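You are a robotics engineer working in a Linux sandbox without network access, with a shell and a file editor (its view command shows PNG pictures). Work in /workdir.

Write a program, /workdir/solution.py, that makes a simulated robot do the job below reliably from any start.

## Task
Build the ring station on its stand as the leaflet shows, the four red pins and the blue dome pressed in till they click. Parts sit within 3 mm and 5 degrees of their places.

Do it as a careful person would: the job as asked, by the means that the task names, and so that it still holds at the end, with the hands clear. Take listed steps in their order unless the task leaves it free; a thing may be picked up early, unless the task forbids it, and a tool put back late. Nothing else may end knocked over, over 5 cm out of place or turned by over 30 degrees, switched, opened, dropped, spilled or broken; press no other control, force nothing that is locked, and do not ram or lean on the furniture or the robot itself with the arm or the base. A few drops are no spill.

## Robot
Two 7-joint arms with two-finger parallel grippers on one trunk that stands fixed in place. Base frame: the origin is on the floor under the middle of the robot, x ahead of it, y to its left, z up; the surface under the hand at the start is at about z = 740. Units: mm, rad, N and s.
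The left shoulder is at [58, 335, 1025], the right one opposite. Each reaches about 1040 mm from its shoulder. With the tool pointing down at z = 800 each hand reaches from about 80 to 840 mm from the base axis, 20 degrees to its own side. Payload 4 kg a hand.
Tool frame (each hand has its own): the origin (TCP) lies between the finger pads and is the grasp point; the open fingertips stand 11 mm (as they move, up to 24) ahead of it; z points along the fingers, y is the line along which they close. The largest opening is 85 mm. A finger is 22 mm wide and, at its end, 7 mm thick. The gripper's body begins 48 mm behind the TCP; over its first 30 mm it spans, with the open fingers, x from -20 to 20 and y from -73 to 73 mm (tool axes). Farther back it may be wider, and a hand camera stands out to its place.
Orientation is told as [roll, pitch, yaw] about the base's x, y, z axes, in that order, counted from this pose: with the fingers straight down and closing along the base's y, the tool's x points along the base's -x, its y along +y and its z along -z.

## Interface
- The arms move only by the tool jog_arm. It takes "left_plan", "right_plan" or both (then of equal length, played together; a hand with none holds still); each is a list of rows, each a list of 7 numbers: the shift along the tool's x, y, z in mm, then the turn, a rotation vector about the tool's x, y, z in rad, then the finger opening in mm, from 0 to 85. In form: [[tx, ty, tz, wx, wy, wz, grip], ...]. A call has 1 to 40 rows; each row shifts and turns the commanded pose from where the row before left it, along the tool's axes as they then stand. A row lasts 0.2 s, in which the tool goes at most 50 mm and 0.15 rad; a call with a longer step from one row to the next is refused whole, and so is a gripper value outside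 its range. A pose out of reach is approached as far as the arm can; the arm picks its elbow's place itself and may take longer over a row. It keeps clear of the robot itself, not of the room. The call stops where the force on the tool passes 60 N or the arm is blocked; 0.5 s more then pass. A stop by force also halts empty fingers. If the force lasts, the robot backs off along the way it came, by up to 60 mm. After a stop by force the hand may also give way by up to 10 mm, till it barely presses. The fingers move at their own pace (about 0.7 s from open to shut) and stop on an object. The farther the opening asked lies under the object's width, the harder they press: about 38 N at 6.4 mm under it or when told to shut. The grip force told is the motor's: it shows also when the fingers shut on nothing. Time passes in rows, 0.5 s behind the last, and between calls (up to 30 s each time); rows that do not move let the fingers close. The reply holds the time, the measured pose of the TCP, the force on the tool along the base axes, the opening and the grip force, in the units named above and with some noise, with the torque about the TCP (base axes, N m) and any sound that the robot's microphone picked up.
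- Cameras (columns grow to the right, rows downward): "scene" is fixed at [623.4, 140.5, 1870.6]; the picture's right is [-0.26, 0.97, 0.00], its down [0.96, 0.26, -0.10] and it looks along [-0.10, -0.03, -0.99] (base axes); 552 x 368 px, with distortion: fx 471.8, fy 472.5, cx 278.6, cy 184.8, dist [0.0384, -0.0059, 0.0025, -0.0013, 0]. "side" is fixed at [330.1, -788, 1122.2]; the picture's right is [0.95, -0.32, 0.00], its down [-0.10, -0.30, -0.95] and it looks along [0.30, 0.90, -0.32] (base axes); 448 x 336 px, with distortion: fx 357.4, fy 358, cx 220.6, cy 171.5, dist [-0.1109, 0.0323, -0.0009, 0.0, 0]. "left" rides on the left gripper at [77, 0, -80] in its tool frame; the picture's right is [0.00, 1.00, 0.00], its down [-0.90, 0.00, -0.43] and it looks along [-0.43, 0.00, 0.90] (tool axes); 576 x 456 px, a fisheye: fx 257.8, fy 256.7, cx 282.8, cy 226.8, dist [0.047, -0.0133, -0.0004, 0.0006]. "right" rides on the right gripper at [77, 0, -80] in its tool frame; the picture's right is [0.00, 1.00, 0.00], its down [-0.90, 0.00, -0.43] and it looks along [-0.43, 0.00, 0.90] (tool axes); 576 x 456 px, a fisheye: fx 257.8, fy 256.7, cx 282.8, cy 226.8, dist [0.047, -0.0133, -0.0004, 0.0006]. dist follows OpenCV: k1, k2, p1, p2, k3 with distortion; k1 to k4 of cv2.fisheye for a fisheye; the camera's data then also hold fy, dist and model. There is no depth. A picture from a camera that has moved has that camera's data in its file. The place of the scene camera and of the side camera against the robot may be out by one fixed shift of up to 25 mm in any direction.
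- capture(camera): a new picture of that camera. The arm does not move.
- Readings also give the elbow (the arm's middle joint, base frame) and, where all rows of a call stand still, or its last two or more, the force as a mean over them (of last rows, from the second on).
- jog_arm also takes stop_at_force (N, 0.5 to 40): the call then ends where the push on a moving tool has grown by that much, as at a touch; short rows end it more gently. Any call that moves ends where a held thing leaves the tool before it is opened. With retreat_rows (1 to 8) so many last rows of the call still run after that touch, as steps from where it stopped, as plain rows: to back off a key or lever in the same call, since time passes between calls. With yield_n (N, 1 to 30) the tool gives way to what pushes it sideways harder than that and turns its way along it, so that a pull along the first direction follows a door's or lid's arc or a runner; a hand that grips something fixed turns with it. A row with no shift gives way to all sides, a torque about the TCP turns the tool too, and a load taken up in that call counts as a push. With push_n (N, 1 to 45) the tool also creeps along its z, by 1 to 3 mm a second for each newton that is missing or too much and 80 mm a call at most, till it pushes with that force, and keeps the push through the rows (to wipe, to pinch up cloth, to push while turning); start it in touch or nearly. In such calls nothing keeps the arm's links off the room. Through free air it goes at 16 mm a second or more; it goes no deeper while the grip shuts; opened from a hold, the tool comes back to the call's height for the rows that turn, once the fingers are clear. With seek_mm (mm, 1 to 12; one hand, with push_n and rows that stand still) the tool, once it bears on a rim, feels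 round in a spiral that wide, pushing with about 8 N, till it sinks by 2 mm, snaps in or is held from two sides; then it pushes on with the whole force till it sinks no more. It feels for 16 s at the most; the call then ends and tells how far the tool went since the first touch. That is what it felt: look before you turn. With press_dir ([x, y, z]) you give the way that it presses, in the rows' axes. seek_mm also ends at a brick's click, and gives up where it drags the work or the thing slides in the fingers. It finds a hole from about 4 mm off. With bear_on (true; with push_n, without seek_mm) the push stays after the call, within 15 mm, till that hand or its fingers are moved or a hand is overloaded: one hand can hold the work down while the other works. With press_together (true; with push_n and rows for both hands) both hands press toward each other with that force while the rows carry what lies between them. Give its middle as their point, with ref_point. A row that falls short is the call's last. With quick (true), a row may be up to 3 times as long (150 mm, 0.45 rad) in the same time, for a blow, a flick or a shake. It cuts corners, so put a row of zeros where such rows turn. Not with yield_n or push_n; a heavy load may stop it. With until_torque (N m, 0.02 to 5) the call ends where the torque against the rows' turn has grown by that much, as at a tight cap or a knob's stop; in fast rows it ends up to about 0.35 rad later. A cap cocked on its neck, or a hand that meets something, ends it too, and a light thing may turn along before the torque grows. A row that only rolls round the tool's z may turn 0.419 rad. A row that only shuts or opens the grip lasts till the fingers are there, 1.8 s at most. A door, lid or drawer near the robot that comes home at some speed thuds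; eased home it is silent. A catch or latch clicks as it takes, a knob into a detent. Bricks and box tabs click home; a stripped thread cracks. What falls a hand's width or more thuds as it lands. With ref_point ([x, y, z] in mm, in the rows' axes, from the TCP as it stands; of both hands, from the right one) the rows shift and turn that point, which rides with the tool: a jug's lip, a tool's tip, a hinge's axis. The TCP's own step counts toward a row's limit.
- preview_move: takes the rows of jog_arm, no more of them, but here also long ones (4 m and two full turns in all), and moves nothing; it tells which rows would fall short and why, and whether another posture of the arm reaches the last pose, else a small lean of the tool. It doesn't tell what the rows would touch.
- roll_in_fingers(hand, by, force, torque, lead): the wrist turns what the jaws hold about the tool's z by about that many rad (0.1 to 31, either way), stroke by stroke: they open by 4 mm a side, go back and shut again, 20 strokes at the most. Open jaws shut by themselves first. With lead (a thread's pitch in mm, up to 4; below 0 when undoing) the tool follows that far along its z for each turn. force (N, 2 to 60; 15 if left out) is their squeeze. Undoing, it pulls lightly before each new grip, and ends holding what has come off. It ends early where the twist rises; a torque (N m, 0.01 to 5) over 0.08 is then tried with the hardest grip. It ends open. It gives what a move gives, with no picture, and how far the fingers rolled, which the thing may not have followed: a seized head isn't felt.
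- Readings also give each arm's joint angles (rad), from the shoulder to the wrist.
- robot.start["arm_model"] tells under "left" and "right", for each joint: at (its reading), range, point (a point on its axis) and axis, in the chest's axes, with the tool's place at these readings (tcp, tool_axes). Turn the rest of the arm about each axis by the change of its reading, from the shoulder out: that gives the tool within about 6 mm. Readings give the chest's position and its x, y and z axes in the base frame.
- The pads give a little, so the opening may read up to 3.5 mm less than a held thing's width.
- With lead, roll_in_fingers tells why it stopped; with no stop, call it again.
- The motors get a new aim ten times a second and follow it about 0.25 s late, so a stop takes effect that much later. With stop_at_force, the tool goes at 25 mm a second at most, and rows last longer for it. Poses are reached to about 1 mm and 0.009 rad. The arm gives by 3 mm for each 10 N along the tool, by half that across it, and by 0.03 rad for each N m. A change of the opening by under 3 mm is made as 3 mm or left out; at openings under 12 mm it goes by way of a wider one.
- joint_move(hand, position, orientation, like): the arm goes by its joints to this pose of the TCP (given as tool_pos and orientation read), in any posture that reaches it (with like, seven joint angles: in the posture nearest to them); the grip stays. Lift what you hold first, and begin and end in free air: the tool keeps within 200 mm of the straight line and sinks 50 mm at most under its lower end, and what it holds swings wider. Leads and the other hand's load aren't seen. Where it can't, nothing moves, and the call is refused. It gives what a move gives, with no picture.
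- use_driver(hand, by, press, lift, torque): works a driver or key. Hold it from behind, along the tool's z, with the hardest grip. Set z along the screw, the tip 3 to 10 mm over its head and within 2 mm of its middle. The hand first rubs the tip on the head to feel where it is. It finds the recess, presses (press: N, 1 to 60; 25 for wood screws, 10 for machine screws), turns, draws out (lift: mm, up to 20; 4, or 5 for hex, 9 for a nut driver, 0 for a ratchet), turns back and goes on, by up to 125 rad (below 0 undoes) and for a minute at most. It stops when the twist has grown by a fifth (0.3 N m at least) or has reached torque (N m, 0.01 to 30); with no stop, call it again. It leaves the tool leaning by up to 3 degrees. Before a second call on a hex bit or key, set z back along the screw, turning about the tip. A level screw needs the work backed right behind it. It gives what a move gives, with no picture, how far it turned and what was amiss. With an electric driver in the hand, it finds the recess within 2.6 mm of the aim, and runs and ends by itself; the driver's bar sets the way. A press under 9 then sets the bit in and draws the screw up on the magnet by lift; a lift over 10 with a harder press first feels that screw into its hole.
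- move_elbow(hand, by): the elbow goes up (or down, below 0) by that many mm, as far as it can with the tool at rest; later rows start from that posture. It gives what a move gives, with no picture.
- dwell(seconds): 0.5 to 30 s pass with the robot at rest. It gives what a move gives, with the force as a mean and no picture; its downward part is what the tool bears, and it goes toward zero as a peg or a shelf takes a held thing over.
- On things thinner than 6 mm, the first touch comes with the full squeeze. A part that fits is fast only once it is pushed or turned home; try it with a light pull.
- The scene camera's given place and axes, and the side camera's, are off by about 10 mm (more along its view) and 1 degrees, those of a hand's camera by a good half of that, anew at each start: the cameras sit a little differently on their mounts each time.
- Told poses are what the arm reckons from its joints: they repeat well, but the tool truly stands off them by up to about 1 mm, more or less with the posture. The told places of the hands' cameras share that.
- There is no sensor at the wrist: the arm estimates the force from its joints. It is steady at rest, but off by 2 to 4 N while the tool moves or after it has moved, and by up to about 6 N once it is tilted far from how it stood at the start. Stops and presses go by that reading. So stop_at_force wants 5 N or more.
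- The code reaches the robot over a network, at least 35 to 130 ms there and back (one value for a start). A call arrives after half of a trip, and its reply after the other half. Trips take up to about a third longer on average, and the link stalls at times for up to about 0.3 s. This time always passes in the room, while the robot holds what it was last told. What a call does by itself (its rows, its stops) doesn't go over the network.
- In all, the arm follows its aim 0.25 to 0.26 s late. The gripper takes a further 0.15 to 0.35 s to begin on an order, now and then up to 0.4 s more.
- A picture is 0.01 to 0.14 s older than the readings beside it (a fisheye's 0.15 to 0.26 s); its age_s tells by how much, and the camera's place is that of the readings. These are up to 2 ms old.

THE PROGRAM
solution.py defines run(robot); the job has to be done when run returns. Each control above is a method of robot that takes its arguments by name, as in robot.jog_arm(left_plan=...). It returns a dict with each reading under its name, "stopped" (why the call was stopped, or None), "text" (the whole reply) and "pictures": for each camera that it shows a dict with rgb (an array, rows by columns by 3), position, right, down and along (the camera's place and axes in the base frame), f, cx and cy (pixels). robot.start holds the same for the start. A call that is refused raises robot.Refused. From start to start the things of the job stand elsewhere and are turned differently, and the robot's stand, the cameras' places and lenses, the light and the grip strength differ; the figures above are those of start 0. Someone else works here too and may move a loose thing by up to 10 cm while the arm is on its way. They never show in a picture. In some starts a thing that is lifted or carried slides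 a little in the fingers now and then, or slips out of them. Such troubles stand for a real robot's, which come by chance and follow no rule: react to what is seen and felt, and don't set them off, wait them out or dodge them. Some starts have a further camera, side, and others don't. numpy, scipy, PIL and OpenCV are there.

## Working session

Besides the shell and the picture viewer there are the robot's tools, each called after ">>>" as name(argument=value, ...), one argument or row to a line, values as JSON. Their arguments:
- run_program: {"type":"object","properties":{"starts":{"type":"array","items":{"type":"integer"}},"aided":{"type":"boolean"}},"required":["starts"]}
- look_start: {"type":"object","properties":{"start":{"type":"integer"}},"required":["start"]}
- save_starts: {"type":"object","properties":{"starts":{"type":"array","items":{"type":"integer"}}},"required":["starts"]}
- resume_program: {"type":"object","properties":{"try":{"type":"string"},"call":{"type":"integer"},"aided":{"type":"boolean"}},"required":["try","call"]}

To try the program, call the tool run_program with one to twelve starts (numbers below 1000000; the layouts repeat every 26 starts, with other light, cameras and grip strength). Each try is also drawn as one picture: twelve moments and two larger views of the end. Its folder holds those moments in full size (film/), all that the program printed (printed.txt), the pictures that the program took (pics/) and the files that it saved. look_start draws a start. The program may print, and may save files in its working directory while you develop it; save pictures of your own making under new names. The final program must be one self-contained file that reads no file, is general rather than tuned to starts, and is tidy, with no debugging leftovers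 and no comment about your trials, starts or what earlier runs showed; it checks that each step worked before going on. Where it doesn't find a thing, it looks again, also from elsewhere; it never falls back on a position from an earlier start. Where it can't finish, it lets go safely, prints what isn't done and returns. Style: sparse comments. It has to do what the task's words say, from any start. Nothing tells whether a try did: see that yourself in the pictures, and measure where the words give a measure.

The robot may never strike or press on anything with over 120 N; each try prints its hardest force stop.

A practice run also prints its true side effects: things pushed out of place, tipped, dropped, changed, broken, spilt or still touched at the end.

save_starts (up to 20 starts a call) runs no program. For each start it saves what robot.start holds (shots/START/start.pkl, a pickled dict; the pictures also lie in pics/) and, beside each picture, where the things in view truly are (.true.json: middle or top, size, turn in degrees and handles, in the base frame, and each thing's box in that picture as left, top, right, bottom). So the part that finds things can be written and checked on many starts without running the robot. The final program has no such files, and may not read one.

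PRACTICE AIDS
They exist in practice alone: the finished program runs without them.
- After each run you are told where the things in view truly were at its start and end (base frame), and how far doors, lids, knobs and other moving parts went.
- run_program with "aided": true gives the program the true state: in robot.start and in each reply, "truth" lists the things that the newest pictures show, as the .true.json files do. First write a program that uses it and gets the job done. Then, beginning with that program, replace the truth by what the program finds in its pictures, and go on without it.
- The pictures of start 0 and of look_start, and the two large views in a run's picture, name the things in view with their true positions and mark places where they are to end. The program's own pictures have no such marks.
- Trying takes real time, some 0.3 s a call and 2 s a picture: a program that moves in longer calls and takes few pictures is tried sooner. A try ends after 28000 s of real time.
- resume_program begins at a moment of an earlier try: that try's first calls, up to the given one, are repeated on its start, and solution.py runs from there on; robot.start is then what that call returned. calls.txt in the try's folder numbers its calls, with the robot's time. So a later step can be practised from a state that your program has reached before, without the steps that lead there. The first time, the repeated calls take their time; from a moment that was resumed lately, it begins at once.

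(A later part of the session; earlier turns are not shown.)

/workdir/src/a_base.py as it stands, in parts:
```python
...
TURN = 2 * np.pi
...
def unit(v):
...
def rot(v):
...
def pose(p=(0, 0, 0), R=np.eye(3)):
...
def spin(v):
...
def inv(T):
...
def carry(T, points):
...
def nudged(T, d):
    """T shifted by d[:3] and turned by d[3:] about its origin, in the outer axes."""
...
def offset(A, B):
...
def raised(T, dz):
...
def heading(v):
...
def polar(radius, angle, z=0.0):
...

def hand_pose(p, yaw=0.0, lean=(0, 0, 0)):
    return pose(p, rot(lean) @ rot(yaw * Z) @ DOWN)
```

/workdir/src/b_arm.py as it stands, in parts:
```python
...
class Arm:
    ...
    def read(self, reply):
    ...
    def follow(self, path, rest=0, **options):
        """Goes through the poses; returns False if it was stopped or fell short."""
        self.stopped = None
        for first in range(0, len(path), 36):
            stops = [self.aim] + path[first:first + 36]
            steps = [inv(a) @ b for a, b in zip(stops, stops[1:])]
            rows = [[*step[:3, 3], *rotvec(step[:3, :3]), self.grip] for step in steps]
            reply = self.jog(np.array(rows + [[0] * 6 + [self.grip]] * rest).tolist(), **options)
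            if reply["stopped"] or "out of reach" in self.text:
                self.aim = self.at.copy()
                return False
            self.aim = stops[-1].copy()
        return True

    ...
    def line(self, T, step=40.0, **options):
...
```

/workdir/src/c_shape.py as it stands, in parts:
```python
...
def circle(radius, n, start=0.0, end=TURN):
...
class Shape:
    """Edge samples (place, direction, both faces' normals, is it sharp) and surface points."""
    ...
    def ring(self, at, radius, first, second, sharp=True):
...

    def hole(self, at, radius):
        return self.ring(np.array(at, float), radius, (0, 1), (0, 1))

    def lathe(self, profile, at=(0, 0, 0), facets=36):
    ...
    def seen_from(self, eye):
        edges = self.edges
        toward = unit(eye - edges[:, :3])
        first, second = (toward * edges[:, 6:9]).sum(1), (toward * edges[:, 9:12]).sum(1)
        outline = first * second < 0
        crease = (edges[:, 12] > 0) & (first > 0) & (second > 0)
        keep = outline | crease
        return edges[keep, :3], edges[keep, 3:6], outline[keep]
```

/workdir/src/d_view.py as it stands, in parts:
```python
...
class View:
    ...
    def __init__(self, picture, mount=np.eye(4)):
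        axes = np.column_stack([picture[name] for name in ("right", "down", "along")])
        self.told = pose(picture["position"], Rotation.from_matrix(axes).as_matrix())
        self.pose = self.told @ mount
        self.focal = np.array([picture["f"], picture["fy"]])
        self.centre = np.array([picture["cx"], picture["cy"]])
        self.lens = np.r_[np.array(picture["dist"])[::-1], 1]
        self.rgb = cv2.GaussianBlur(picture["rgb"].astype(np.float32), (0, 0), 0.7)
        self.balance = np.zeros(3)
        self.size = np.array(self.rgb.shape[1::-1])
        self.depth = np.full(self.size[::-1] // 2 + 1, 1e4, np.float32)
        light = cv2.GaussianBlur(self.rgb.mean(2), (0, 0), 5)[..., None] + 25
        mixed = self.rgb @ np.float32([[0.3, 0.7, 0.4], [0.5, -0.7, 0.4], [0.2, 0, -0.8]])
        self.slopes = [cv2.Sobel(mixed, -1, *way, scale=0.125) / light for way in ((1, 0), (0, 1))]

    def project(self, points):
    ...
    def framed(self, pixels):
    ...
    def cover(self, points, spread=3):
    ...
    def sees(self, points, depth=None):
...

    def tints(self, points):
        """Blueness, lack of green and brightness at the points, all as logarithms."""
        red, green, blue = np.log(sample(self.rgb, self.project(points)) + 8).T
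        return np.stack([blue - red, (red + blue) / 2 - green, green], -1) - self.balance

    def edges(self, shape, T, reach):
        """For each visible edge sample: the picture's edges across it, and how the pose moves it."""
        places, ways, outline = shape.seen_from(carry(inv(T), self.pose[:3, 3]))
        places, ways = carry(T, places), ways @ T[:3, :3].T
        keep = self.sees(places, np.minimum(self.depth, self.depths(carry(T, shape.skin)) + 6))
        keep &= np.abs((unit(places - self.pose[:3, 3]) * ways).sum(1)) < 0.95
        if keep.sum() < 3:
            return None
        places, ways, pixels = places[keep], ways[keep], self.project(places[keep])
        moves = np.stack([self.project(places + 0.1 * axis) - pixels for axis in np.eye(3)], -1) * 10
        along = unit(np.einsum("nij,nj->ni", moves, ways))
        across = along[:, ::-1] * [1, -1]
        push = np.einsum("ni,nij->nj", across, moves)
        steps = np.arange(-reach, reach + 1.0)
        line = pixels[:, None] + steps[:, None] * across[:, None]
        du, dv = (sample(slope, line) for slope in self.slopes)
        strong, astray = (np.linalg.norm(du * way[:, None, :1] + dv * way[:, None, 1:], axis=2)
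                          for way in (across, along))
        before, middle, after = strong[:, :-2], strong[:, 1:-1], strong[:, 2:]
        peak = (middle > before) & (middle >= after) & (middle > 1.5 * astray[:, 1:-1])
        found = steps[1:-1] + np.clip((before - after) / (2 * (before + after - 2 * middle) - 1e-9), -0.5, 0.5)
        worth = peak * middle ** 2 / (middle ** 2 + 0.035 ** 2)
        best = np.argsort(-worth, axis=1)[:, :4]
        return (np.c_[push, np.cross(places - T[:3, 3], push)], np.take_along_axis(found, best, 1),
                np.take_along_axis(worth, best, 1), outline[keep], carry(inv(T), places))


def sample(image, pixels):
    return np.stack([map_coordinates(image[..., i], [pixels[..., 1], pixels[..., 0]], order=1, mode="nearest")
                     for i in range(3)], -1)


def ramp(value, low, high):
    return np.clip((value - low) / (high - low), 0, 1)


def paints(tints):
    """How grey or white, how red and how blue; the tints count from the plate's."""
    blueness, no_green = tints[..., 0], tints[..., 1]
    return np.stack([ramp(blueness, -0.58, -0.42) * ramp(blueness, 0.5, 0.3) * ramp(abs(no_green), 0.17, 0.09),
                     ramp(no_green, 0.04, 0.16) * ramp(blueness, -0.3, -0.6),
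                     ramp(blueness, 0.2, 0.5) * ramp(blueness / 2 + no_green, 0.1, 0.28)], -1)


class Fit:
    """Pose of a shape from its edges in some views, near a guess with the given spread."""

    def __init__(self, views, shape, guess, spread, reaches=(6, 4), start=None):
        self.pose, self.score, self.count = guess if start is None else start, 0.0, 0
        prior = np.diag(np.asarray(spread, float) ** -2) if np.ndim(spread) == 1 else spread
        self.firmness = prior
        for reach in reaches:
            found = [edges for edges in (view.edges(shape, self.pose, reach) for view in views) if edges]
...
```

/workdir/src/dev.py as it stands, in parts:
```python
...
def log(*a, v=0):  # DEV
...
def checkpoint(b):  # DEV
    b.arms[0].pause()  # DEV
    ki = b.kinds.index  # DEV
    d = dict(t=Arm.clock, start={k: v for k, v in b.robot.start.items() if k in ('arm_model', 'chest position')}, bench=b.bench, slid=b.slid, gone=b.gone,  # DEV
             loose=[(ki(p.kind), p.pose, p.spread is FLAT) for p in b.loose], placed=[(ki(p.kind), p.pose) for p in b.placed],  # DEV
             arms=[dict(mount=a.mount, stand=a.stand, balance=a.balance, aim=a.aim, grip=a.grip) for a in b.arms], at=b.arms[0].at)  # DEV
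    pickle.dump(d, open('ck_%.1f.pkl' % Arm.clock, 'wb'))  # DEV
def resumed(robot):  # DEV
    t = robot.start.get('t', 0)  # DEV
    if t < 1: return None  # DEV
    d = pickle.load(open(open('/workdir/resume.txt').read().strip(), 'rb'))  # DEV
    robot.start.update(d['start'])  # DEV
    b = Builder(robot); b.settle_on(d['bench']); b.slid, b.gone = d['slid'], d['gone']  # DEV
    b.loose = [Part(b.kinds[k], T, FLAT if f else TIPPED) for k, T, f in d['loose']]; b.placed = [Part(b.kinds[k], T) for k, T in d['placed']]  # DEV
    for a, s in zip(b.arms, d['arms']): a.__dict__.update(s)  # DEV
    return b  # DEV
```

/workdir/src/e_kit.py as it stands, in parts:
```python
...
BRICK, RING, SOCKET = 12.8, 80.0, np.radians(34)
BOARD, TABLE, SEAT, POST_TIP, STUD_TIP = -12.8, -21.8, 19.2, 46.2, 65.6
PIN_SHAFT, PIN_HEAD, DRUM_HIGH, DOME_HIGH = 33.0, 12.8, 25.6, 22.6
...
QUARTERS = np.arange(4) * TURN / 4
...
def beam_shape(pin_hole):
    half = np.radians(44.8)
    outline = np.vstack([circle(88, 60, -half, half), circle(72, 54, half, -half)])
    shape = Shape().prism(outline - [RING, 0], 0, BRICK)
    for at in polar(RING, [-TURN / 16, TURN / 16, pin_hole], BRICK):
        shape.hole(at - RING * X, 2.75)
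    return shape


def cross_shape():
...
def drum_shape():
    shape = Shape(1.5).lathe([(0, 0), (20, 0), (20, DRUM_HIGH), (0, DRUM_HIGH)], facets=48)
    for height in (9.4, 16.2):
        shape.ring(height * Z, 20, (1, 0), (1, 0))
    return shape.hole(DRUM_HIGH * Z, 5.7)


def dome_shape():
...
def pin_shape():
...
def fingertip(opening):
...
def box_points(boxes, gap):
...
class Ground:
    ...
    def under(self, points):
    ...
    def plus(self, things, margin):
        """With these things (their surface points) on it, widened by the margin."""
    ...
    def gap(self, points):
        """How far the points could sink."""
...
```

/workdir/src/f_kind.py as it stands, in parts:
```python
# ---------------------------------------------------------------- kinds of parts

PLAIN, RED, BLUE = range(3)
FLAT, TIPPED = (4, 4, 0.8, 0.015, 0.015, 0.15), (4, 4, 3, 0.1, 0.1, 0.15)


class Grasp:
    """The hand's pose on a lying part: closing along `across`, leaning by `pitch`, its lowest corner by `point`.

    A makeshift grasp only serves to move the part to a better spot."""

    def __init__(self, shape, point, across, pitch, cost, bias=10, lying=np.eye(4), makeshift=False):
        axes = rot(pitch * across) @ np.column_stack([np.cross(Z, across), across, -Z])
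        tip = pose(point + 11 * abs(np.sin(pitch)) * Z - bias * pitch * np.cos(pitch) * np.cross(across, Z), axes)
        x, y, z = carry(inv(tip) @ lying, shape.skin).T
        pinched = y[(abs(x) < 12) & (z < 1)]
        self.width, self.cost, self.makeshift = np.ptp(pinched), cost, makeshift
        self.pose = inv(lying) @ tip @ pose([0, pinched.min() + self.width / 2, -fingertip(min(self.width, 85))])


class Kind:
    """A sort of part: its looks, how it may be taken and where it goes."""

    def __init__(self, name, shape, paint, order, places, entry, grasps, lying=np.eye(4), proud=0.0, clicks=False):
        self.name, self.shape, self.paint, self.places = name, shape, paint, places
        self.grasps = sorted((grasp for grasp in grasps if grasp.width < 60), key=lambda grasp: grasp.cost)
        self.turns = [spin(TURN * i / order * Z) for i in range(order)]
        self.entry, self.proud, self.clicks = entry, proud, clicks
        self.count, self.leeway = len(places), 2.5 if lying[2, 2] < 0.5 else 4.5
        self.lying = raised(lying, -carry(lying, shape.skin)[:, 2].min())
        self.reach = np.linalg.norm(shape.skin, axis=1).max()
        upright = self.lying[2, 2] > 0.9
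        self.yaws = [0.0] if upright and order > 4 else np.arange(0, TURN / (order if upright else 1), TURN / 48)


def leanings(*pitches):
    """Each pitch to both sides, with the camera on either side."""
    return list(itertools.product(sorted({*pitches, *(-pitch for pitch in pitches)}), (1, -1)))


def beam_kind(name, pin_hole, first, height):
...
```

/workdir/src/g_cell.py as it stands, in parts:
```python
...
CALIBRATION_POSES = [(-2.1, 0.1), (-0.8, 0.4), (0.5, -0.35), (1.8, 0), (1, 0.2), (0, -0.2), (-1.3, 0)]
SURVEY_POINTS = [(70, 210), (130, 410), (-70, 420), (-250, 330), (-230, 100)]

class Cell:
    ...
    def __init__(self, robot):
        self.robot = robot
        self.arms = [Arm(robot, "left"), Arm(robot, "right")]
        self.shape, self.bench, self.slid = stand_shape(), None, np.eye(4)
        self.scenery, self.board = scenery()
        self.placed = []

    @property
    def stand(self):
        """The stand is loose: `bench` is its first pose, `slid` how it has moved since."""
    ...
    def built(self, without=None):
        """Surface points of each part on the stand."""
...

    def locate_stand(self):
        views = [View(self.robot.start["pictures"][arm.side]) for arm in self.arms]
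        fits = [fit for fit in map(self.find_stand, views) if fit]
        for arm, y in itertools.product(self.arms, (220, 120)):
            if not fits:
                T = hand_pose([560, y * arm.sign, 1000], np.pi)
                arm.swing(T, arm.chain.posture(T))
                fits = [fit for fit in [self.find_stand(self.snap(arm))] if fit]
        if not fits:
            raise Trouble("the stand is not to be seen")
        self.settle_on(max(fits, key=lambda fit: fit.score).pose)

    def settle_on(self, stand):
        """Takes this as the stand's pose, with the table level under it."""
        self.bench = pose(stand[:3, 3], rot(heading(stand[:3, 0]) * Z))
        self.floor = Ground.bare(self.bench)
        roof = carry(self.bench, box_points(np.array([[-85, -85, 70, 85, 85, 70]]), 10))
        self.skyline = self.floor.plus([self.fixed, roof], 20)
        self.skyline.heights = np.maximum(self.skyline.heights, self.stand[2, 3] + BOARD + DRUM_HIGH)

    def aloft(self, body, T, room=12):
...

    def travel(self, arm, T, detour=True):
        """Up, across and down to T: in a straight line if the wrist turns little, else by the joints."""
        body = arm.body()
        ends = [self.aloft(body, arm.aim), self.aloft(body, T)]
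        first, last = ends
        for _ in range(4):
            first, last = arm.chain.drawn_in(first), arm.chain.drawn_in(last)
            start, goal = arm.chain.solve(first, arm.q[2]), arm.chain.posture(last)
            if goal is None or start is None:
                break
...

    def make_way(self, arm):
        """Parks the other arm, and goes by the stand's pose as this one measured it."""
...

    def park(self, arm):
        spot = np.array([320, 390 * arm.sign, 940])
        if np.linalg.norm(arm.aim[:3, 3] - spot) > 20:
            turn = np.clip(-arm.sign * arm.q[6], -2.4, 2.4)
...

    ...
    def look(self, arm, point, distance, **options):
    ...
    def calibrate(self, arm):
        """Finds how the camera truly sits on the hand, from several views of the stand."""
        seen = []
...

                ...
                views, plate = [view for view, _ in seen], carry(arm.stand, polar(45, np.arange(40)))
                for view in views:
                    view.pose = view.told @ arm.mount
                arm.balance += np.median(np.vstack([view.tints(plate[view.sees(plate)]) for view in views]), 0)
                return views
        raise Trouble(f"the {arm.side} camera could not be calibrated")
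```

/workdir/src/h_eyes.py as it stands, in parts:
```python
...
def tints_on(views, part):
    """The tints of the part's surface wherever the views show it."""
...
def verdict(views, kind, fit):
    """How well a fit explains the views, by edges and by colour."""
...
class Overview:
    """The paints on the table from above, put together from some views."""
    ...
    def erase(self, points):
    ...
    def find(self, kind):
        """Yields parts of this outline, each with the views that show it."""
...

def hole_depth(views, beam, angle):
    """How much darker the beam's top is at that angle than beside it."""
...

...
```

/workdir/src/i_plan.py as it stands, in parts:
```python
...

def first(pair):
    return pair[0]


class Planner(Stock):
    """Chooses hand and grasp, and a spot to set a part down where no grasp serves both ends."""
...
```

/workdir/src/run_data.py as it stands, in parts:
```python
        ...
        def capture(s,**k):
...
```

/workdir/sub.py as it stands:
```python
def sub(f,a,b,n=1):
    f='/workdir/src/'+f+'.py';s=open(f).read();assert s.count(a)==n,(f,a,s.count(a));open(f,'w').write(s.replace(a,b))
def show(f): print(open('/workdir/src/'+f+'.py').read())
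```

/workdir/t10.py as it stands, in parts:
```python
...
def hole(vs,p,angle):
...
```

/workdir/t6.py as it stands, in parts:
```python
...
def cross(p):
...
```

```bash
cd /workdir; cp -r src /tmp/src_v1; python - <<'E'
from sub import sub
# ---- views: known edges, tints by pixel
sub('d_view','''        self.depth = np.full(self.size[::-1] // 2 + 1, 1e4, np.float32)
''','''        self.depth = np.full(self.size[::-1] // 2 + 1, 1e4, np.float32)
        self.fresh = np.ones(self.size[::-1], np.float32)
''')
sub('d_view','''    def tints(self, points):
        """Blueness, lack of green and brightness at the points, all as logarithms."""
        red, green, blue = np.log(sample(self.rgb, self.project(points)) + 8).T
''','''    def tints(self, points):
        """Blueness, lack of green and brightness at the points or pixels, all as logarithms."""
        pixels = self.project(points) if points.shape[-1] == 3 else points
        red, green, blue = np.log(sample(self.rgb, pixels) + 8).T
''')
sub('d_view','''        worth = peak * middle ** 2 / (middle ** 2 + 0.035 ** 2)
''','''        worth = peak * edge_worth(middle) * sample(self.fresh, line[:, 1:-1])
''')
sub('d_view','''def sample(image, pixels):
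    return np.stack([map_coordinates(image[..., i], [pixels[..., 1], pixels[..., 0]], order=1, mode="nearest")
                     for i in range(3)], -1)
''','''def edge_worth(strength):
    return strength ** 2 / (strength ** 2 + 0.035 ** 2)


def sample(image, pixels):
    if image.ndim == 3:
        return np.stack([sample(image[..., i], pixels) for i in range(3)], -1)
    return map_coordinates(image, [pixels[..., 1], pixels[..., 0]], order=1, mode="nearest")
''')
sub('d_view','''                np.take_along_axis(worth, best, 1), outline[keep], carry(inv(T), places))
''','''                np.take_along_axis(worth, best, 1), outline[keep], carry(inv(T), places))

    def explain(self, shape, T):
        """Sets aside the edges that this known thing accounts for."""
        found = self.edges(shape, T, 2)
        for pixel in self.project(carry(T, found[4])) if found else []:
            cv2.circle(self.fresh, tuple(np.round(pixel * 8).astype(int).tolist()), 14, 0, -1, shift=3)

    def strange_edges(self, paint):
        """Edges of that paint that nothing explains: their rays, their headings if level, their worth."""
        du, dv = self.slopes
        uu, uv, vv = (du * du).sum(2), (du * dv).sum(2), (dv * dv).sum(2)
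        strength = np.sqrt((uu + vv) / 2 + np.hypot((uu - vv) / 2, uv))
        rows, columns = np.nonzero(strength * self.fresh > 0.012)
        pixels, strong = np.c_[columns, rows].astype(float), strength[rows, columns]
        across = polar(1, np.arctan2(2 * uv, uu - vv)[rows, columns] / 2)[:, :2]
        ridge = strong >= np.maximum(sample(strength, pixels + across), sample(strength, pixels - across))
        keep = ridge & self.framed(pixels) & (self.depth[rows // 2, columns // 2] > 160)
        pixels, across, rays = pixels[keep], across[keep], self.rays(pixels[keep])
        painted = np.max([paints(self.tints(pixels + way * across))[:, paint] for way in (-2.5, 2.5)], 0)
        return (rays, level_heading(rays, self.rays(pixels + across[:, ::-1] * [1, -1]) - rays),
                edge_worth(strong[keep]) * painted)


def level_heading(rays, ways):
    """Heading of the level line that looks like a line along `ways`."""
    return heading((ways * rays[..., 2:] - rays * ways[..., 2:]).T)
''')
# ---- kit: holes on both faces
sub('e_kit','''    for at in polar(RING, [-TURN / 16, TURN / 16, pin_hole], BRICK):
        shape.hole(at - RING * X, 2.75)
''','''    for at in polar(RING, [-TURN / 16, TURN / 16, pin_hole]) - RING * X:
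        shape.hole(at + BRICK * Z, 2.75).hole(at, 2.75, -1)
''')
sub('c_shape','''    def hole(self, at, radius):
        return self.ring(np.array(at, float), radius, (0, 1), (0, 1))
''','''    def hole(self, at, radius, facing=1):
        return self.ring(np.array(at, float), radius, (0, facing), (0, facing))
''')
sub('e_kit','''    return shape.hole(DRUM_HIGH * Z, 5.7)''','''    return shape.hole(DRUM_HIGH * Z, 5.7).hole(0 * Z, 5.7, -1)''')
s=open('/workdir/src/f_kind.py').read()
new='''# ---------------------------------------------------------------- kinds of parts

PLAIN, RED, BLUE = range(3)
# How far off a part's pose may be, by the way it rests.
FLAT, TIPPED, LODGED = (4, 4, 0.8, 0.015, 0.015, 0.15), (4, 4, 3, 0.1, 0.1, 0.15), (2, 2, 1, 0.03, 0.03, 0.03)


class Grasp:
    """The hand's pose on a part. A makeshift grasp only serves to move the part to a better spot."""

    def __init__(self, shape, tips, cost, makeshift=False):
        x, y, z = carry(inv(tips), shape.skin).T
        pinched = y[(abs(x) < 12) & (z < 1)]
        self.width, self.cost, self.makeshift = np.ptp(pinched), cost, makeshift
        self.pose = tips @ pose([0, pinched.min() + self.width / 2, -fingertip(min(self.width, 85))])


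def leaning(point, across, pitch, bias=10):
    """Fingertips that close along `across` and lean by `pitch`, with their lowest corner by `point`."""
    axes = rot(pitch * across) @ np.column_stack([np.cross(Z, across), across, -Z])
    return pose(point + 11 * abs(np.sin(pitch)) * Z - bias * pitch * np.cos(pitch) * np.cross(across, Z), axes)


def leanings(*pitches):
    """Each pitch to both sides, with the camera on either side."""
    return list(itertools.product(sorted({*pitches, *(-pitch for pitch in pitches)}), (1, -1)))


def all_round(shape, pinches):
    """Makeshift grasps from all sides, for parts that have fallen; a pinch is a middle, an axis and a width."""
    grasps = []
    for (middle, across, width), flip, angle, depth in itertools.product(
            pinches, (1, -1), np.arange(20) * TURN / 20, (5, 0)):
        along = rot(angle * across) @ (X if across[2] else Z)
        tips = pose(middle + depth * along, np.column_stack([flip * np.cross(across, along), flip * across, along]))
        grasp = Grasp(shape, tips, 1 - depth / 5, True)
        if grasp.width < width + 3.5:
            grasps.append(grasp)
    return sorted(grasps, key=lambda grasp: grasp.cost)


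class Kind:
    """A sort of part: its looks, how it may be taken and where it goes."""

    def __init__(self, name, shape, paint, order, places, entry, grasps, pinches, lying=np.eye(4), proud=0.0):
        self.name, self.shape, self.paint, self.order, self.places = name, shape, paint, order, places
        self.grasps = sorted((grasp for grasp in grasps if grasp.width < 60), key=lambda grasp: grasp.cost)
        self.rescues = all_round(shape, pinches)
        self.turns = [spin(TURN * i / order * Z) for i in range(order)]
        self.entry, self.proud, self.clicks = entry, proud, paint != PLAIN
        self.count, self.leeway = len(places), 2.5 if lying[2, 2] < 0.5 else 4.5
        self.lying = raised(lying, -carry(lying, shape.skin)[:, 2].min())
        self.reach, self.middle = np.linalg.norm(shape.skin, axis=1).max(), shape.skin.mean(0)
        self.flip = pose(2 * self.middle[2] * Z, rot(np.pi * X))
        upright = self.lying[2, 2] > 0.9
        self.yaws = [0.0] if upright and order > 4 else np.arange(0, TURN / (order if upright else 1), TURN / 48)

    def tilt(self, T):
        """By what angle a part in this pose is off the way it should lie."""
        return abs(np.arccos(np.clip(T[2, 2], -1, 1)) - np.arccos(self.lying[2, 2]))

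    def attitudes(self):
        """All orientations, finely spaced, but for those that look the same."""
        step = 0.22 if self.order <= 4 else 0.26
        for tip in np.linspace(0, np.pi / 2, 8) if self.paint == PLAIN else np.linspace(0, np.pi, 13):
            twists = np.arange(0, TURN / self.order, step / max(np.sin(tip), 1e-3)) if self.order <= 4 else [0]
            for twist, yaw in itertools.product(twists, np.arange(0, TURN, 0.13 if self.reach > 50 else 0.2)):
                yield rot(yaw * Z) @ rot(tip * X) @ rot(twist * Z)


def beam_kind(name, pin_hole, first, height):
    shape = beam_shape(pin_hole)
    grasps = [Grasp(shape, leaning(polar(RING, angle, 2) - RING * X, flip * polar(1, angle), pitch),
                    3 * abs(angle) + 4 * pitch ** 2)
              for angle in (0, -0.14, 0.14, -0.6, 0.6) for pitch, flip in leanings(0, 0.3, 0.55, 0.75)]
    pinches = [(polar(RING, angle, BRICK / 2) - RING * X, across, width) for angle in np.arange(-3, 4) * 0.21
               for across, width in ((polar(1, angle), 16), (Z, BRICK))]
    places = [pose(polar(RING, angle, height), rot(angle * Z)) for angle in QUARTERS + first]
    kind = Kind(name, shape, PLAIN, 1, places, POST_TIP - height, grasps, pinches)
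    kind.pin_hole = pin_hole
    return kind


def pin_kind():
    shape, lying = pin_shape(), spin(-TURN / 4 * Y)
    head = np.array([-PIN_HEAD / 2, 0, -5.2])
    grasps = [Grasp(shape, inv(lying) @ leaning(head, flip * Y, pitch, 14), pitch ** 2)
              for pitch, flip in leanings(0, 0.35, 0.6, 0.78, 0.95)]
    holds = [(0, head + along * X, 1.5, (0, 0.35, 0.6)) for along in (21, 32)]
    for skew, cost in ((0, 1.5), (0.25, 2), (-0.25, 2), (0.7, 3), (-0.7, 3), (1.1, 2), (-1.1, 2)):
        holds += [(TURN / 4 + skew, head + polar(aside, skew + TURN / 4) + 12 * X * (abs(skew) < 0.5),
                   cost + abs(aside) / 7, pitches) for aside, pitches in ((0, (0, 0.3, 0.55)), (-6, (0,)), (6, (0,)))]
    grasps += [Grasp(shape, inv(lying) @ leaning(point, flip * polar(1, TURN / 4 + skew), pitch, 14),
                     cost + pitch ** 2, True)
               for skew, point, cost, pitches in holds for pitch, flip in leanings(*pitches)]
    pinches = [(PIN_HEAD / 2 * Z, Y, 14), (-15 * Z, Y, 5), (-26 * Z, Y, 5)]
    sockets = [pose(at) for at in polar(RING, QUARTERS + SOCKET, SEAT + 2 * BRICK)]
    return Kind("red pin", shape, RED, 24, sockets, PIN_SHAFT, grasps, pinches, lying, 14)


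def cross_kind():
    shape = cross_shape()
    grasps = [Grasp(shape, leaning(np.array([along, 0, 2]), flip * Y, pitch), 4 * pitch ** 2 + along / 30 + (flip < 0))
              for along in (30, 50) for pitch, flip in leanings(0, 0.3, 0.5)]
    pinches = [(np.array([along, 0, BRICK / 2]), across, 16) for along in (35, 58) for across in (Y, Z)]
    return Kind("spoke cross", shape, PLAIN, 4, [pose(SEAT * Z)], STUD_TIP - SEAT, grasps, pinches)


def round_kind(name, shape, paint, height, entry, held_at):
    grasps = [Grasp(shape, leaning(held_at * Z, Y, pitch), 4 * pitch ** 2)
              for pitch, flip in leanings(0, 0.25, 0.45, 0.65, 0.85) if flip > 0]
    size = np.ptp(shape.skin, axis=0)
    pinches = [((held_at + 6) * Z, Y, size[1]), (size[2] / 2 * Z + 8 * X * (paint == PLAIN), Z, size[2])]
    return Kind(name, shape, paint, 16, [pose(height * Z)], entry, grasps, pinches)


def make_kinds():
    """In the order of the leaflet's steps."""
    return [beam_kind("grey beam", SOCKET - TURN / 8, TURN / 8, SEAT),
            beam_kind("white beam", SOCKET, 0, SEAT + BRICK),
            pin_kind(),
            cross_kind(),
            round_kind("drum", drum_shape(), PLAIN, SEAT + BRICK, STUD_TIP - SEAT - BRICK, 5),
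            round_kind("blue dome", dome_shape(), BLUE, SEAT + BRICK + DRUM_HIGH, 8, 2)]


class Part:
    def __init__(self, kind, T, spread=TIPPED):
        self.kind, self.pose, self.spread = kind, T, spread

    @property
    def middle(self):
        return carry(self.pose, self.kind.middle)

    @property
    def skin(self):
        return carry(self.pose, self.kind.shape.skin)


'''
open('/workdir/src/f_kind.py','w').write(new)
E
cat > t1.py <<'E'
from sim import *
t=time.time();ks=make_kinds();print(time.time()-t)
for k in ks:print(k.name,len(k.grasps),len(k.rescues),len(list(k.attitudes())),k.middle,len(k.shape.edges))
E
python t1.py
```

```text
0.2666804790496826
grey beam 70 880 7105 [-8.53 -0.    6.4 ] 356
white beam 70 880 7105 [-8.53 -0.    6.4 ] 356
red pin 136 192 416 [ 0.17 -0.   -2.45] 1478
spoke cross 20 288 1960 [-0.27 -0.27  6.4 ] 696
drum 9 160 256 [ 0.23  0.   12.8 ] 1200
blue dome 9 160 416 [ 0.22 -0.    8.14] 1477
```

```bash
cd /workdir; python - <<'E'
from sub import sub
sub('f_kind','''    return Kind(name, shape, paint, 16, [pose(height * Z)], entry, grasps, pinches)
''','''    kind = Kind(name, shape, paint, 16, [pose(height * Z)], entry, grasps, pinches)
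    kind.turns += [turn @ kind.flip for turn in kind.turns if paint == PLAIN]
    return kind
''')
s=open('/workdir/src/h_eyes.py').read()
a=s.index('def hole_depth');
s=s[:a].rstrip()+'''

    def blots(self, kind):
        """Spots with paint of this kind that no known part accounts for, the largest first."""
        paint = cv2.GaussianBlur(self.paints[..., kind.paint], (0, 0), 2 if kind.paint == RED else 3.5)
        peaks = (paint > 0.25) & (paint == cv2.dilate(paint, np.ones((31, 31), np.uint8)))
        return list(self.grid[peaks][np.argsort(-paint[peaks])])


def likely_poses(views, kind, point, floor):
    """Poses near the point, in any attitude, at which the part would cast the views' strange edges."""
    cell, size, ways = 3.0, np.array([100, 100, 42]), 8
    corner = np.r_[point[:2] - size[:2] * cell / 2, floor.heights.min()]
    grid = corner + cell * np.moveaxis(np.indices(size), 0, -1)
    above = grid[..., 2] > floor.under(grid) - cell
    strides, pad = np.array([size[1] * size[2], size[2], 1]), int(kind.reach / cell + 5) * size[1] * size[2]

    def way_of(angle):
        return np.round(angle / np.pi * ways).astype(int) % ways

    evidence = []
    for view in views:
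        rays, angles, worth = view.strange_edges(kind.paint)
        eye, volume = view.pose[:3, 3], np.zeros((ways, *size), np.float32)
        for z in corner[2] + cell * np.arange(size[2]):
            cells = np.round((eye + rays * (z - eye[2]) / np.minimum(rays[:, 2:], -0.05) - corner) / cell).astype(int)
            inside = ((cells >= 0) & (cells < size)).all(1)
            np.maximum.at(volume, (way_of(angles[inside]), *cells[inside].T), worth[inside])
        for axis in range(3):
            volume = np.maximum(volume, 0.55 * np.maximum(np.roll(volume, 1, axis), np.roll(volume, -1, axis)))
        evidence.append(np.pad(np.uint8(15.9 * volume * above).reshape(ways, -1), ((0, 0), (pad, pad))))
    outline = Shape()
    outline.edges = kind.shape.edges[::len(kind.shape.edges) // 170]
    found = []
    for R in kind.attitudes():
        votes = np.zeros(size.prod(), np.uint16)
        for view, volume in zip(views, evidence):
            ray = unit(point - view.pose[:3, 3])
            places, directions, _ = outline.seen_from(kind.middle - 220 * ray @ R)
            some = np.linspace(0, len(places) - 1, 16).astype(int)
            shifts = pad + np.round((places[some] - kind.middle) @ R.T / cell).astype(int) @ strides
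            part = np.zeros(len(votes), np.uint8)
            for way, shift in zip(way_of(level_heading(ray, directions[some] @ R.T)), shifts):
                part += volume[way, shift:shift + len(part)]
            votes += part
        best = votes.argmax()
        found.append((votes[best], pose(grid.reshape(-1, 3)[best] - R @ kind.middle, R)))
    poses, marks = [], np.zeros((0, 12, 3))
    for _, T in sorted(found, key=first, reverse=True)[:600]:
        mark = carry(T, kind.shape.skin[np.linspace(0, len(kind.shape.skin) - 1, 12).astype(int)])
        if (np.linalg.norm(marks - mark, axis=2).max(1) > kind.reach / 6).all():
            poses.append(T)
            marks = np.vstack([marks, [mark]])
    return poses[:40]


def hole_depth(views, T, angle):
    """How much darker a beam's upper face is at that angle than beside it."""
    face = np.sign(T[2, 2])
    points = carry(T, polar(RING, angle + np.array([0, -0.075, 0.075]), BRICK * (face > 0)) - RING * X)
    shades = [view.tints(points)[:, 2] for view in views
              if view.sees(points).all() and face * unit(view.pose[:3, 3] - points[0]) @ T[:3, 2] > 0.3]
    return np.median([min(shade[1:]) - shade[0] for shade in shades] or [0])


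def right_side(views, kind, T):
    """A beam's pose, turned over if its pin hole shows on the other side."""
    mirrored = hole_depth(views, T, -kind.pin_hole) - hole_depth(views, T, kind.pin_hole)
    log('  mirrored', kind.name, mirrored)  # DEV
    return T @ kind.flip if mirrored > 0.2 else T


class Stock(Cell):
    """Keeps track of the loose parts."""

    def __init__(self, robot):
        super().__init__(robot)
        self.kinds = make_kinds()

    def missing(self, kind):
        held = [arm.part for arm in self.arms if arm.part]
        return kind.count - sum(part.kind is kind for part in self.loose + self.placed + held)

    def wanted(self):
        """The outlines to look for; both beams have the same."""
        grey, white, pin, cross, drum, dome = self.kinds
        return [kind for kind in (cross, grey, drum, dome, pin) if self.missing(kind) or kind is grey and self.missing(white)]

    def enter(self, part, views):
        """Lists a part that these views show."""
        grey, white = self.kinds[:2]
        if part.kind is grey:
            blueness, _, light = np.median(tints_on(views, part), 0)
            holes = [max(hole_depth(views, part.pose, side * kind.pin_hole) for side in (1, -1)) for kind in (grey, white)]
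            if holes[1] - holes[0] + light - 3 * blueness > 0.7 or part.spread is LODGED and not self.missing(grey):
                part.kind = white
            part.pose = right_side(views, part.kind, part.pose)
        if self.missing(part.kind):
            self.loose.append(part)
            log('found', part.kind.name, part.middle, part.kind.tilt(part.pose))  # DEV

    def overview(self, views):
        overview = Overview(views, self)
        for part in self.loose:
            overview.erase(part.skin)
        return overview

    def take_stock(self, views):
        """Adds the lying parts in these views that are not known yet."""
        if self.wanted():
            overview = self.overview(views)
            for kind in self.wanted():
                for part, shown in overview.find(kind):
                    self.enter(part, shown)
        self.chart()

    def lose(self, point):
        self.gone.append(np.array(point))
        self.chart()

    def track(self, view):
        """Measures the loose parts near the camera anew; notices those that were moved."""
        for part in list(self.loose):
            distance = np.linalg.norm(part.middle - view.pose[:3, 3])
            if distance > 260 or view.sees(part.skin).mean() < 0.6:
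                continue
            guess = raised(part.pose, -self.floor.gap(part.skin) * (part.spread is FLAT))
            fit = Fit([view], part.kind.shape, guess, part.spread, (8, 5, 3))
            if verdict([view], part.kind, fit) < (0.2 if part.spread is LODGED else 0.4):
                log('lost', part.kind.name, part.middle, fit.score, verdict([view], part.kind, fit))  # DEV
                self.loose.remove(part)
                self.lose(part.middle)
            elif distance < 210:
                part.pose = fit.pose
        self.take_stock([view])

    def sweep(self, arm, points):
        self.make_way(arm)
        return [self.look(arm, carry(self.stand, [x, y * arm.sign, -5]), 290, turns=[0]) for x, y in points]

    def survey(self):
        """Finds the stand, calibrates both cameras on it and looks over the table."""
        self.locate_stand()
        views = []
        for arm in self.arms[::-1]:
            self.make_way(arm)
            views += self.calibrate(arm) + self.sweep(arm, SURVEY_POINTS)
        self.take_stock(views)

    def circle_round(self, point, twist):
        """Views of the point from four sides, with the known things' edges set aside."""
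        arm = min(self.arms, key=lambda arm: np.linalg.norm(point - arm.chain.shoulder))
        self.make_way(arm)
        views = [self.look(arm, point, 215, turns=[turn, 0.7 * turn]) for turn in np.array([-2, -0.7, 0.7, 2]) + twist]
        if np.linalg.norm(point - self.stand[:3, 3]) < 160:
            self.stand_in(views)
        for view in views:
            self.hide_behind(view)
            view.explain(self.shape, self.stand)
            for part in self.placed:
                view.explain(part.kind.shape, self.stand @ part.pose)
            for part in self.loose:
                view.explain(part.kind.shape, part.pose)
        return views

    def rummage(self, views, kind, point):
        """A part near the point, however it has come to rest; None if none is seen."""
        found = []
        for T in likely_poses(views, kind, point, self.floor):
            fit = Fit(views, kind.shape, T, (3, 3, 3, 0.12, 0.12, 0.12), (7, 4, 3))
            sunk = -self.floor.gap(carry(fit.pose, kind.shape.skin))
            found.append((verdict(views, kind, fit) * min(1, fit.count / (30 * len(views))) * ramp(sunk, 9, 3), fit.pose))
        found.sort(key=first, reverse=True)  # DEV
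        log('rummage', kind.name, [(round(s, 2), carry(T, kind.middle).round().tolist()) for s, T in found[:3]])  # DEV
        for view in views: keep('rum', view, [(kind.shape, found[0][1])])  # DEV
        score, T = max(found, key=first)
        return Part(kind, T, LODGED) if score > 0.33 else None

    def look_round(self, point, twist):
        """Looks closely for missing parts near the point."""
        views = self.circle_round(point, twist)
        checkviews(self, views, point)  # DEV
        for kind in self.wanted():
            part = self.rummage(views, kind, point)
            if part and np.linalg.norm((part.middle - point)[:2]) > 60:
                views, point = self.circle_round(part.middle, twist), part.middle
                part = self.rummage(views, kind, point)
            if part:
                tilt = rot(np.cross(part.pose[:3, 2], Z))
                flat = kind.tilt(part.pose) < 0.1 and np.ptp(self.floor.under(part.skin)) < 1
                if flat and abs(self.floor.gap(part.skin)) < 2.5 and not self.at_stand(part):
                    part.spread = FLAT
                self.enter(part, views)
        self.take_stock(views)

    def search(self, kind, again):
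        """Looks for missing parts: where they were last seen, then for this kind all over the table."""
        twist = 0.3 * (again % 3 - 1)
        while self.gone:
            if self.wanted():
                self.look_round(self.gone[-1], twist)
            self.gone.pop()
        blots = [self.stand[:3, 3] + 15 * Z]
        for arm in self.arms:
            if self.missing(kind):
                views = self.sweep(arm, SURVEY_POINTS + polar(45, 2.1 * again)[:2])
                self.take_stock(views)
                blots = self.overview(views).blots(kind)[:2] + blots
        for point in blots:
            if self.missing(kind):
                self.look_round(point, -twist)
        self.chart()


'''
s=s.replace("                tilt = rot(np.cross(part.pose[:3, 2], Z))\n","")
open('/workdir/src/h_eyes.py','w').write(s)

sub('i_plan','''def first(pair):
    return pair[0]


''','')
sub('a_base','''def hand_pose(''','''def first(pair):
    return pair[0]


def hand_pose(''')
sub('g_cell','''        self.placed = []
''','''        self.placed, self.loose, self.gone = [], [], []
''')
sub('g_cell','''        roof = carry(self.bench, box_points(np.array([[-85, -85, 70, 85, 85, 70]]), 10))
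        self.skyline = self.floor.plus([self.fixed, roof], 20)
        self.skyline.heights = np.maximum(self.skyline.heights, self.stand[2, 3] + BOARD + DRUM_HIGH)
''','''        self.chart()

    def chart(self):
        """Works out the heights that a travelling hand has to clear."""
        roof = carry(self.bench, box_points(np.array([[-85, -85, 70, 85, 85, 70]]), 10))
        unknown = [roof + (point - self.bench[:3, 3]) * [1, 1, 0] + (25 if self.near_stand(point) else -30) * Z
                   for point in self.gone]
        self.skyline = self.floor.plus([self.fixed, roof, *self.built(), *unknown, *(part.skin for part in self.loose)], 20)
        self.skyline.heights = np.maximum(self.skyline.heights, self.stand[2, 3] + BOARD + DRUM_HIGH)

    def near_stand(self, point):
        return np.linalg.norm((point - self.stand[:3, 3])[:2]) < 170

    def at_stand(self, part):
        """Does the part lie on the stand or against it?"""
        return (np.abs(carry(inv(self.stand), part.skin)[:, :2]).max(1) < 97).any()
''')
sub('h_eyes','''        if np.linalg.norm(point - self.stand[:3, 3]) < 160:
            self.stand_in(views)
        for view in views:
            self.hide_behind(view)
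''','''        for view in views:
            self.hide_behind(view)
        if self.near_stand(point):
            self.stand_in(views)
        for view in views:
''')
sub('g_cell','''    def locate_stand(self):''','''    def hide_behind(self, view, without=None):
        for skin in self.built(without):
            view.cover(skin)

    def stand_in(self, views):
        """The stand's pose as these views show it."""
        fits = []
        for shift in [0 * X, *polar(4, np.arange(6) * TURN / 6)]:
            if not fits or fits[0].score < 0.55:
                fits.append(Fit(views, self.shape, self.stand, (3, 3, 0.7, 0.003, 0.003, 0.02), (6, 4, 3),
                                pose(shift) @ self.stand))
        fit = max(fits, key=lambda fit: fit.score)
        moved = offset(self.stand, fit.pose)
        log(' stand', fit.score, fit.count, moved * [1, 1, 1, 100, 100, 100], v=2)  # DEV
        if len(views) == 1: keep(None, views[0], [(self.shape, fit.pose)])  # DEV
        if fit.score < 0.35:
            return self.stand
        self.slid = inv(self.bench) @ nudged(self.stand, moved * [1, 1, 0, 0, 0, 1])
        return fit.pose

    def locate_stand(self):''')
sub('g_cell','''        spot = np.array([320, 390 * arm.sign, 940])
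''','''        spot = PARKED * [1, arm.sign, 1]
''')
sub('g_cell','''SURVEY_POINTS = [''','''PARKED = np.array([320, 390, 940])
SURVEY_POINTS = [''')
sub('g_cell',"first, last = ends","near, far = ends")
s=open('/workdir/src/g_cell.py').read()
import re
a=s.index('    def travel');b=s.index('    def make_way')
t=re.sub(r'\blast\b','far',re.sub(r'\bfirst\b','near',s[a:b]));open('/workdir/src/g_cell.py','w').write(s[:a]+t+s[b:])
sub('b_arm','''        for first in range(0, len(path), 36):
            stops = [self.aim] + path[first:first + 36]''','''        for done in range(0, len(path), 36):
            stops = [self.aim] + path[done:done + 36]''')
sub('d_view','''first, second = (toward * edges[:, 6:9]).sum(1), (toward * edges[:, 9:12]).sum(1)''','',0)
open('/workdir/src/dev.py','a').write('''def checkviews(b, views, point):  # DEV
    ki = b.kinds.index; rep = b.robot.capture(camera='scene'); log('truth', [(t['name'], t['centre'], t.get('yaw'), t.get('tilt')) for t in rep.get('truth', []) if any(k.name.split()[-1] in t['name'] for k in b.wanted()) and np.linalg.norm(np.array(t['centre'][:2]) - point[:2]) < 250 and not any(np.linalg.norm(np.array(t['centre']) - m) < 7 for m in [p.middle for p in b.loose] + [carry(b.stand, p.middle) for p in b.placed])])  # DEV
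    vs = [dict(pose=v.pose, rgb=np.float16(v.rgb), focal=v.focal, centre=v.centre, lens=v.lens, balance=v.balance, size=v.size, depth=np.float16(v.depth), fresh=np.uint8(v.fresh)) for v in views]  # DEV
    pickle.dump(dict(views=vs, point=point, bench=b.bench, slid=b.slid, truth=rep.get('truth'), wanted=[ki(k) for k in b.wanted()], loose=[(ki(p.kind), p.pose) for p in b.loose], placed=[(ki(p.kind), p.pose) for p in b.placed]), open('rum_%.0f.pkl' % Arm.clock, 'wb'))  # DEV
''')
sub('dev',"loose=[(ki(p.kind), p.pose, p.spread is FLAT) for p in b.loose]","loose=[(ki(p.kind), p.pose, [FLAT, TIPPED, LODGED].index(p.spread) + 10) for p in b.loose]")
sub('dev',"Part(b.kinds[k], T, FLAT if f else TIPPED)","Part(b.kinds[k], T, [FLAT, TIPPED, LODGED][f - 10] if f > 1 else FLAT if f else TIPPED)")
sub('dev',"    return b  # DEV","    b.chart(); return b  # DEV")
E
head -c 1500 shots/0/pics/000_scene.true.json 2>/dev/null || ls shots/0 shots/0/pics; cat tr.py
```

```text
{"time_s": 0.0, "things": [{"name": "grey curved beam", "centre": [550.0, 299.0, 755.0], "size": [124.0, 36.0, 13.0], "yaw": 80.0, "tilt": 0, "foot_top_z": [749.0, 762.0], "box": [322, 202, 370, 228]}, {"name": "white curved beam", "centre": [848.0, -182.0, 747.0], "size": [124.0, 36.0, 14.0], "yaw": 146.0, "tilt": 0, "foot_top_z": [740.0, 754.0], "box": [95, 267, 139, 305]}, {"name": "grey curved beam", "centre": [454.0, 189.0, 746.0], "size": [124.0, 36.0, 13.0], "yaw": -99.0, "tilt": 0, "foot_top_z": [740.0, 753.0], "box": [290, 145, 337, 172]}, {"name": "white curved beam", "centre": [631.0, -47.0, 756.0], "size": [124.0, 36.0, 14.0], "yaw": -6.0, "tilt": 0, "foot_top_z": [749.0, 763.0], "box": [181, 182, 207, 231]}, {"name": "grey curved beam", "centre": [527.0, 518.0, 755.0], "size": [124.0, 36.0, 13.0], "yaw":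 128.0, "tilt": 0, "foot_top_z": [749.0, 762.0], "box": [417, 217, 467, 243]}, {"name": "white curved beam", "centre": [493.0, -139.0, 756.0], "size": [124.0, 36.0, 14.0], "yaw": -43.0, "tilt": 0, "foot_top_z": [749.0, 763.0], "box": [151, 123, 196, 153]}, {"name": "grey curved beam", "centre": [669.0, 324.0, 755.0], "size": [124.0, 36.0, 13.0], "yaw": 149.0, "tilt": 0, "foot_top_z": [749.0, 762.0], "box": [328, 248, 367, 286]}, {"name": "white curved beam", "centre": [731.0, -91.0, 756.0], "size": [124.0, 36.0, 14.0], "yaw": -93.0, "tilt": 0, "foot_top_z": [749.0, 763.0], "box": [142, 229, 193, 254]}, {"name": "spoke cross", "centre": [688.0, 490.0, 756.0], "sizeimport json,glob,pickle,numpy as np
def truth(s):
    out=[]
    for f in sorted(glob.glob(f'shots/{s}/pics/*.true.json')):
        for t in json.load(open(f))['things']:
            if not any(o['name']==t['name'] and o['centre']==t['centre'] for o in out): out.append(t)
    return out
def start(s): return pickle.load(open(f'shots/{s}/start.pkl','rb'))
if __name__=='__main__':
  for s in range(26):
    T=truth(s);d=start(s)
    print('==',s,d['left_tool_pos'],d['right_tool_pos'],d['left_orientation'],list(d['pictures']),len(T))
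    for n in ['project board','grey curved beam','white curved beam','spoke cross','striped drum','red pin','blue dome']:
        print('  ',n[:7],' | '.join('%d,%d,%d y%d t%d'%(*t['centre'],t['yaw'],t['tilt']) for t in T if t['name']==n))
```

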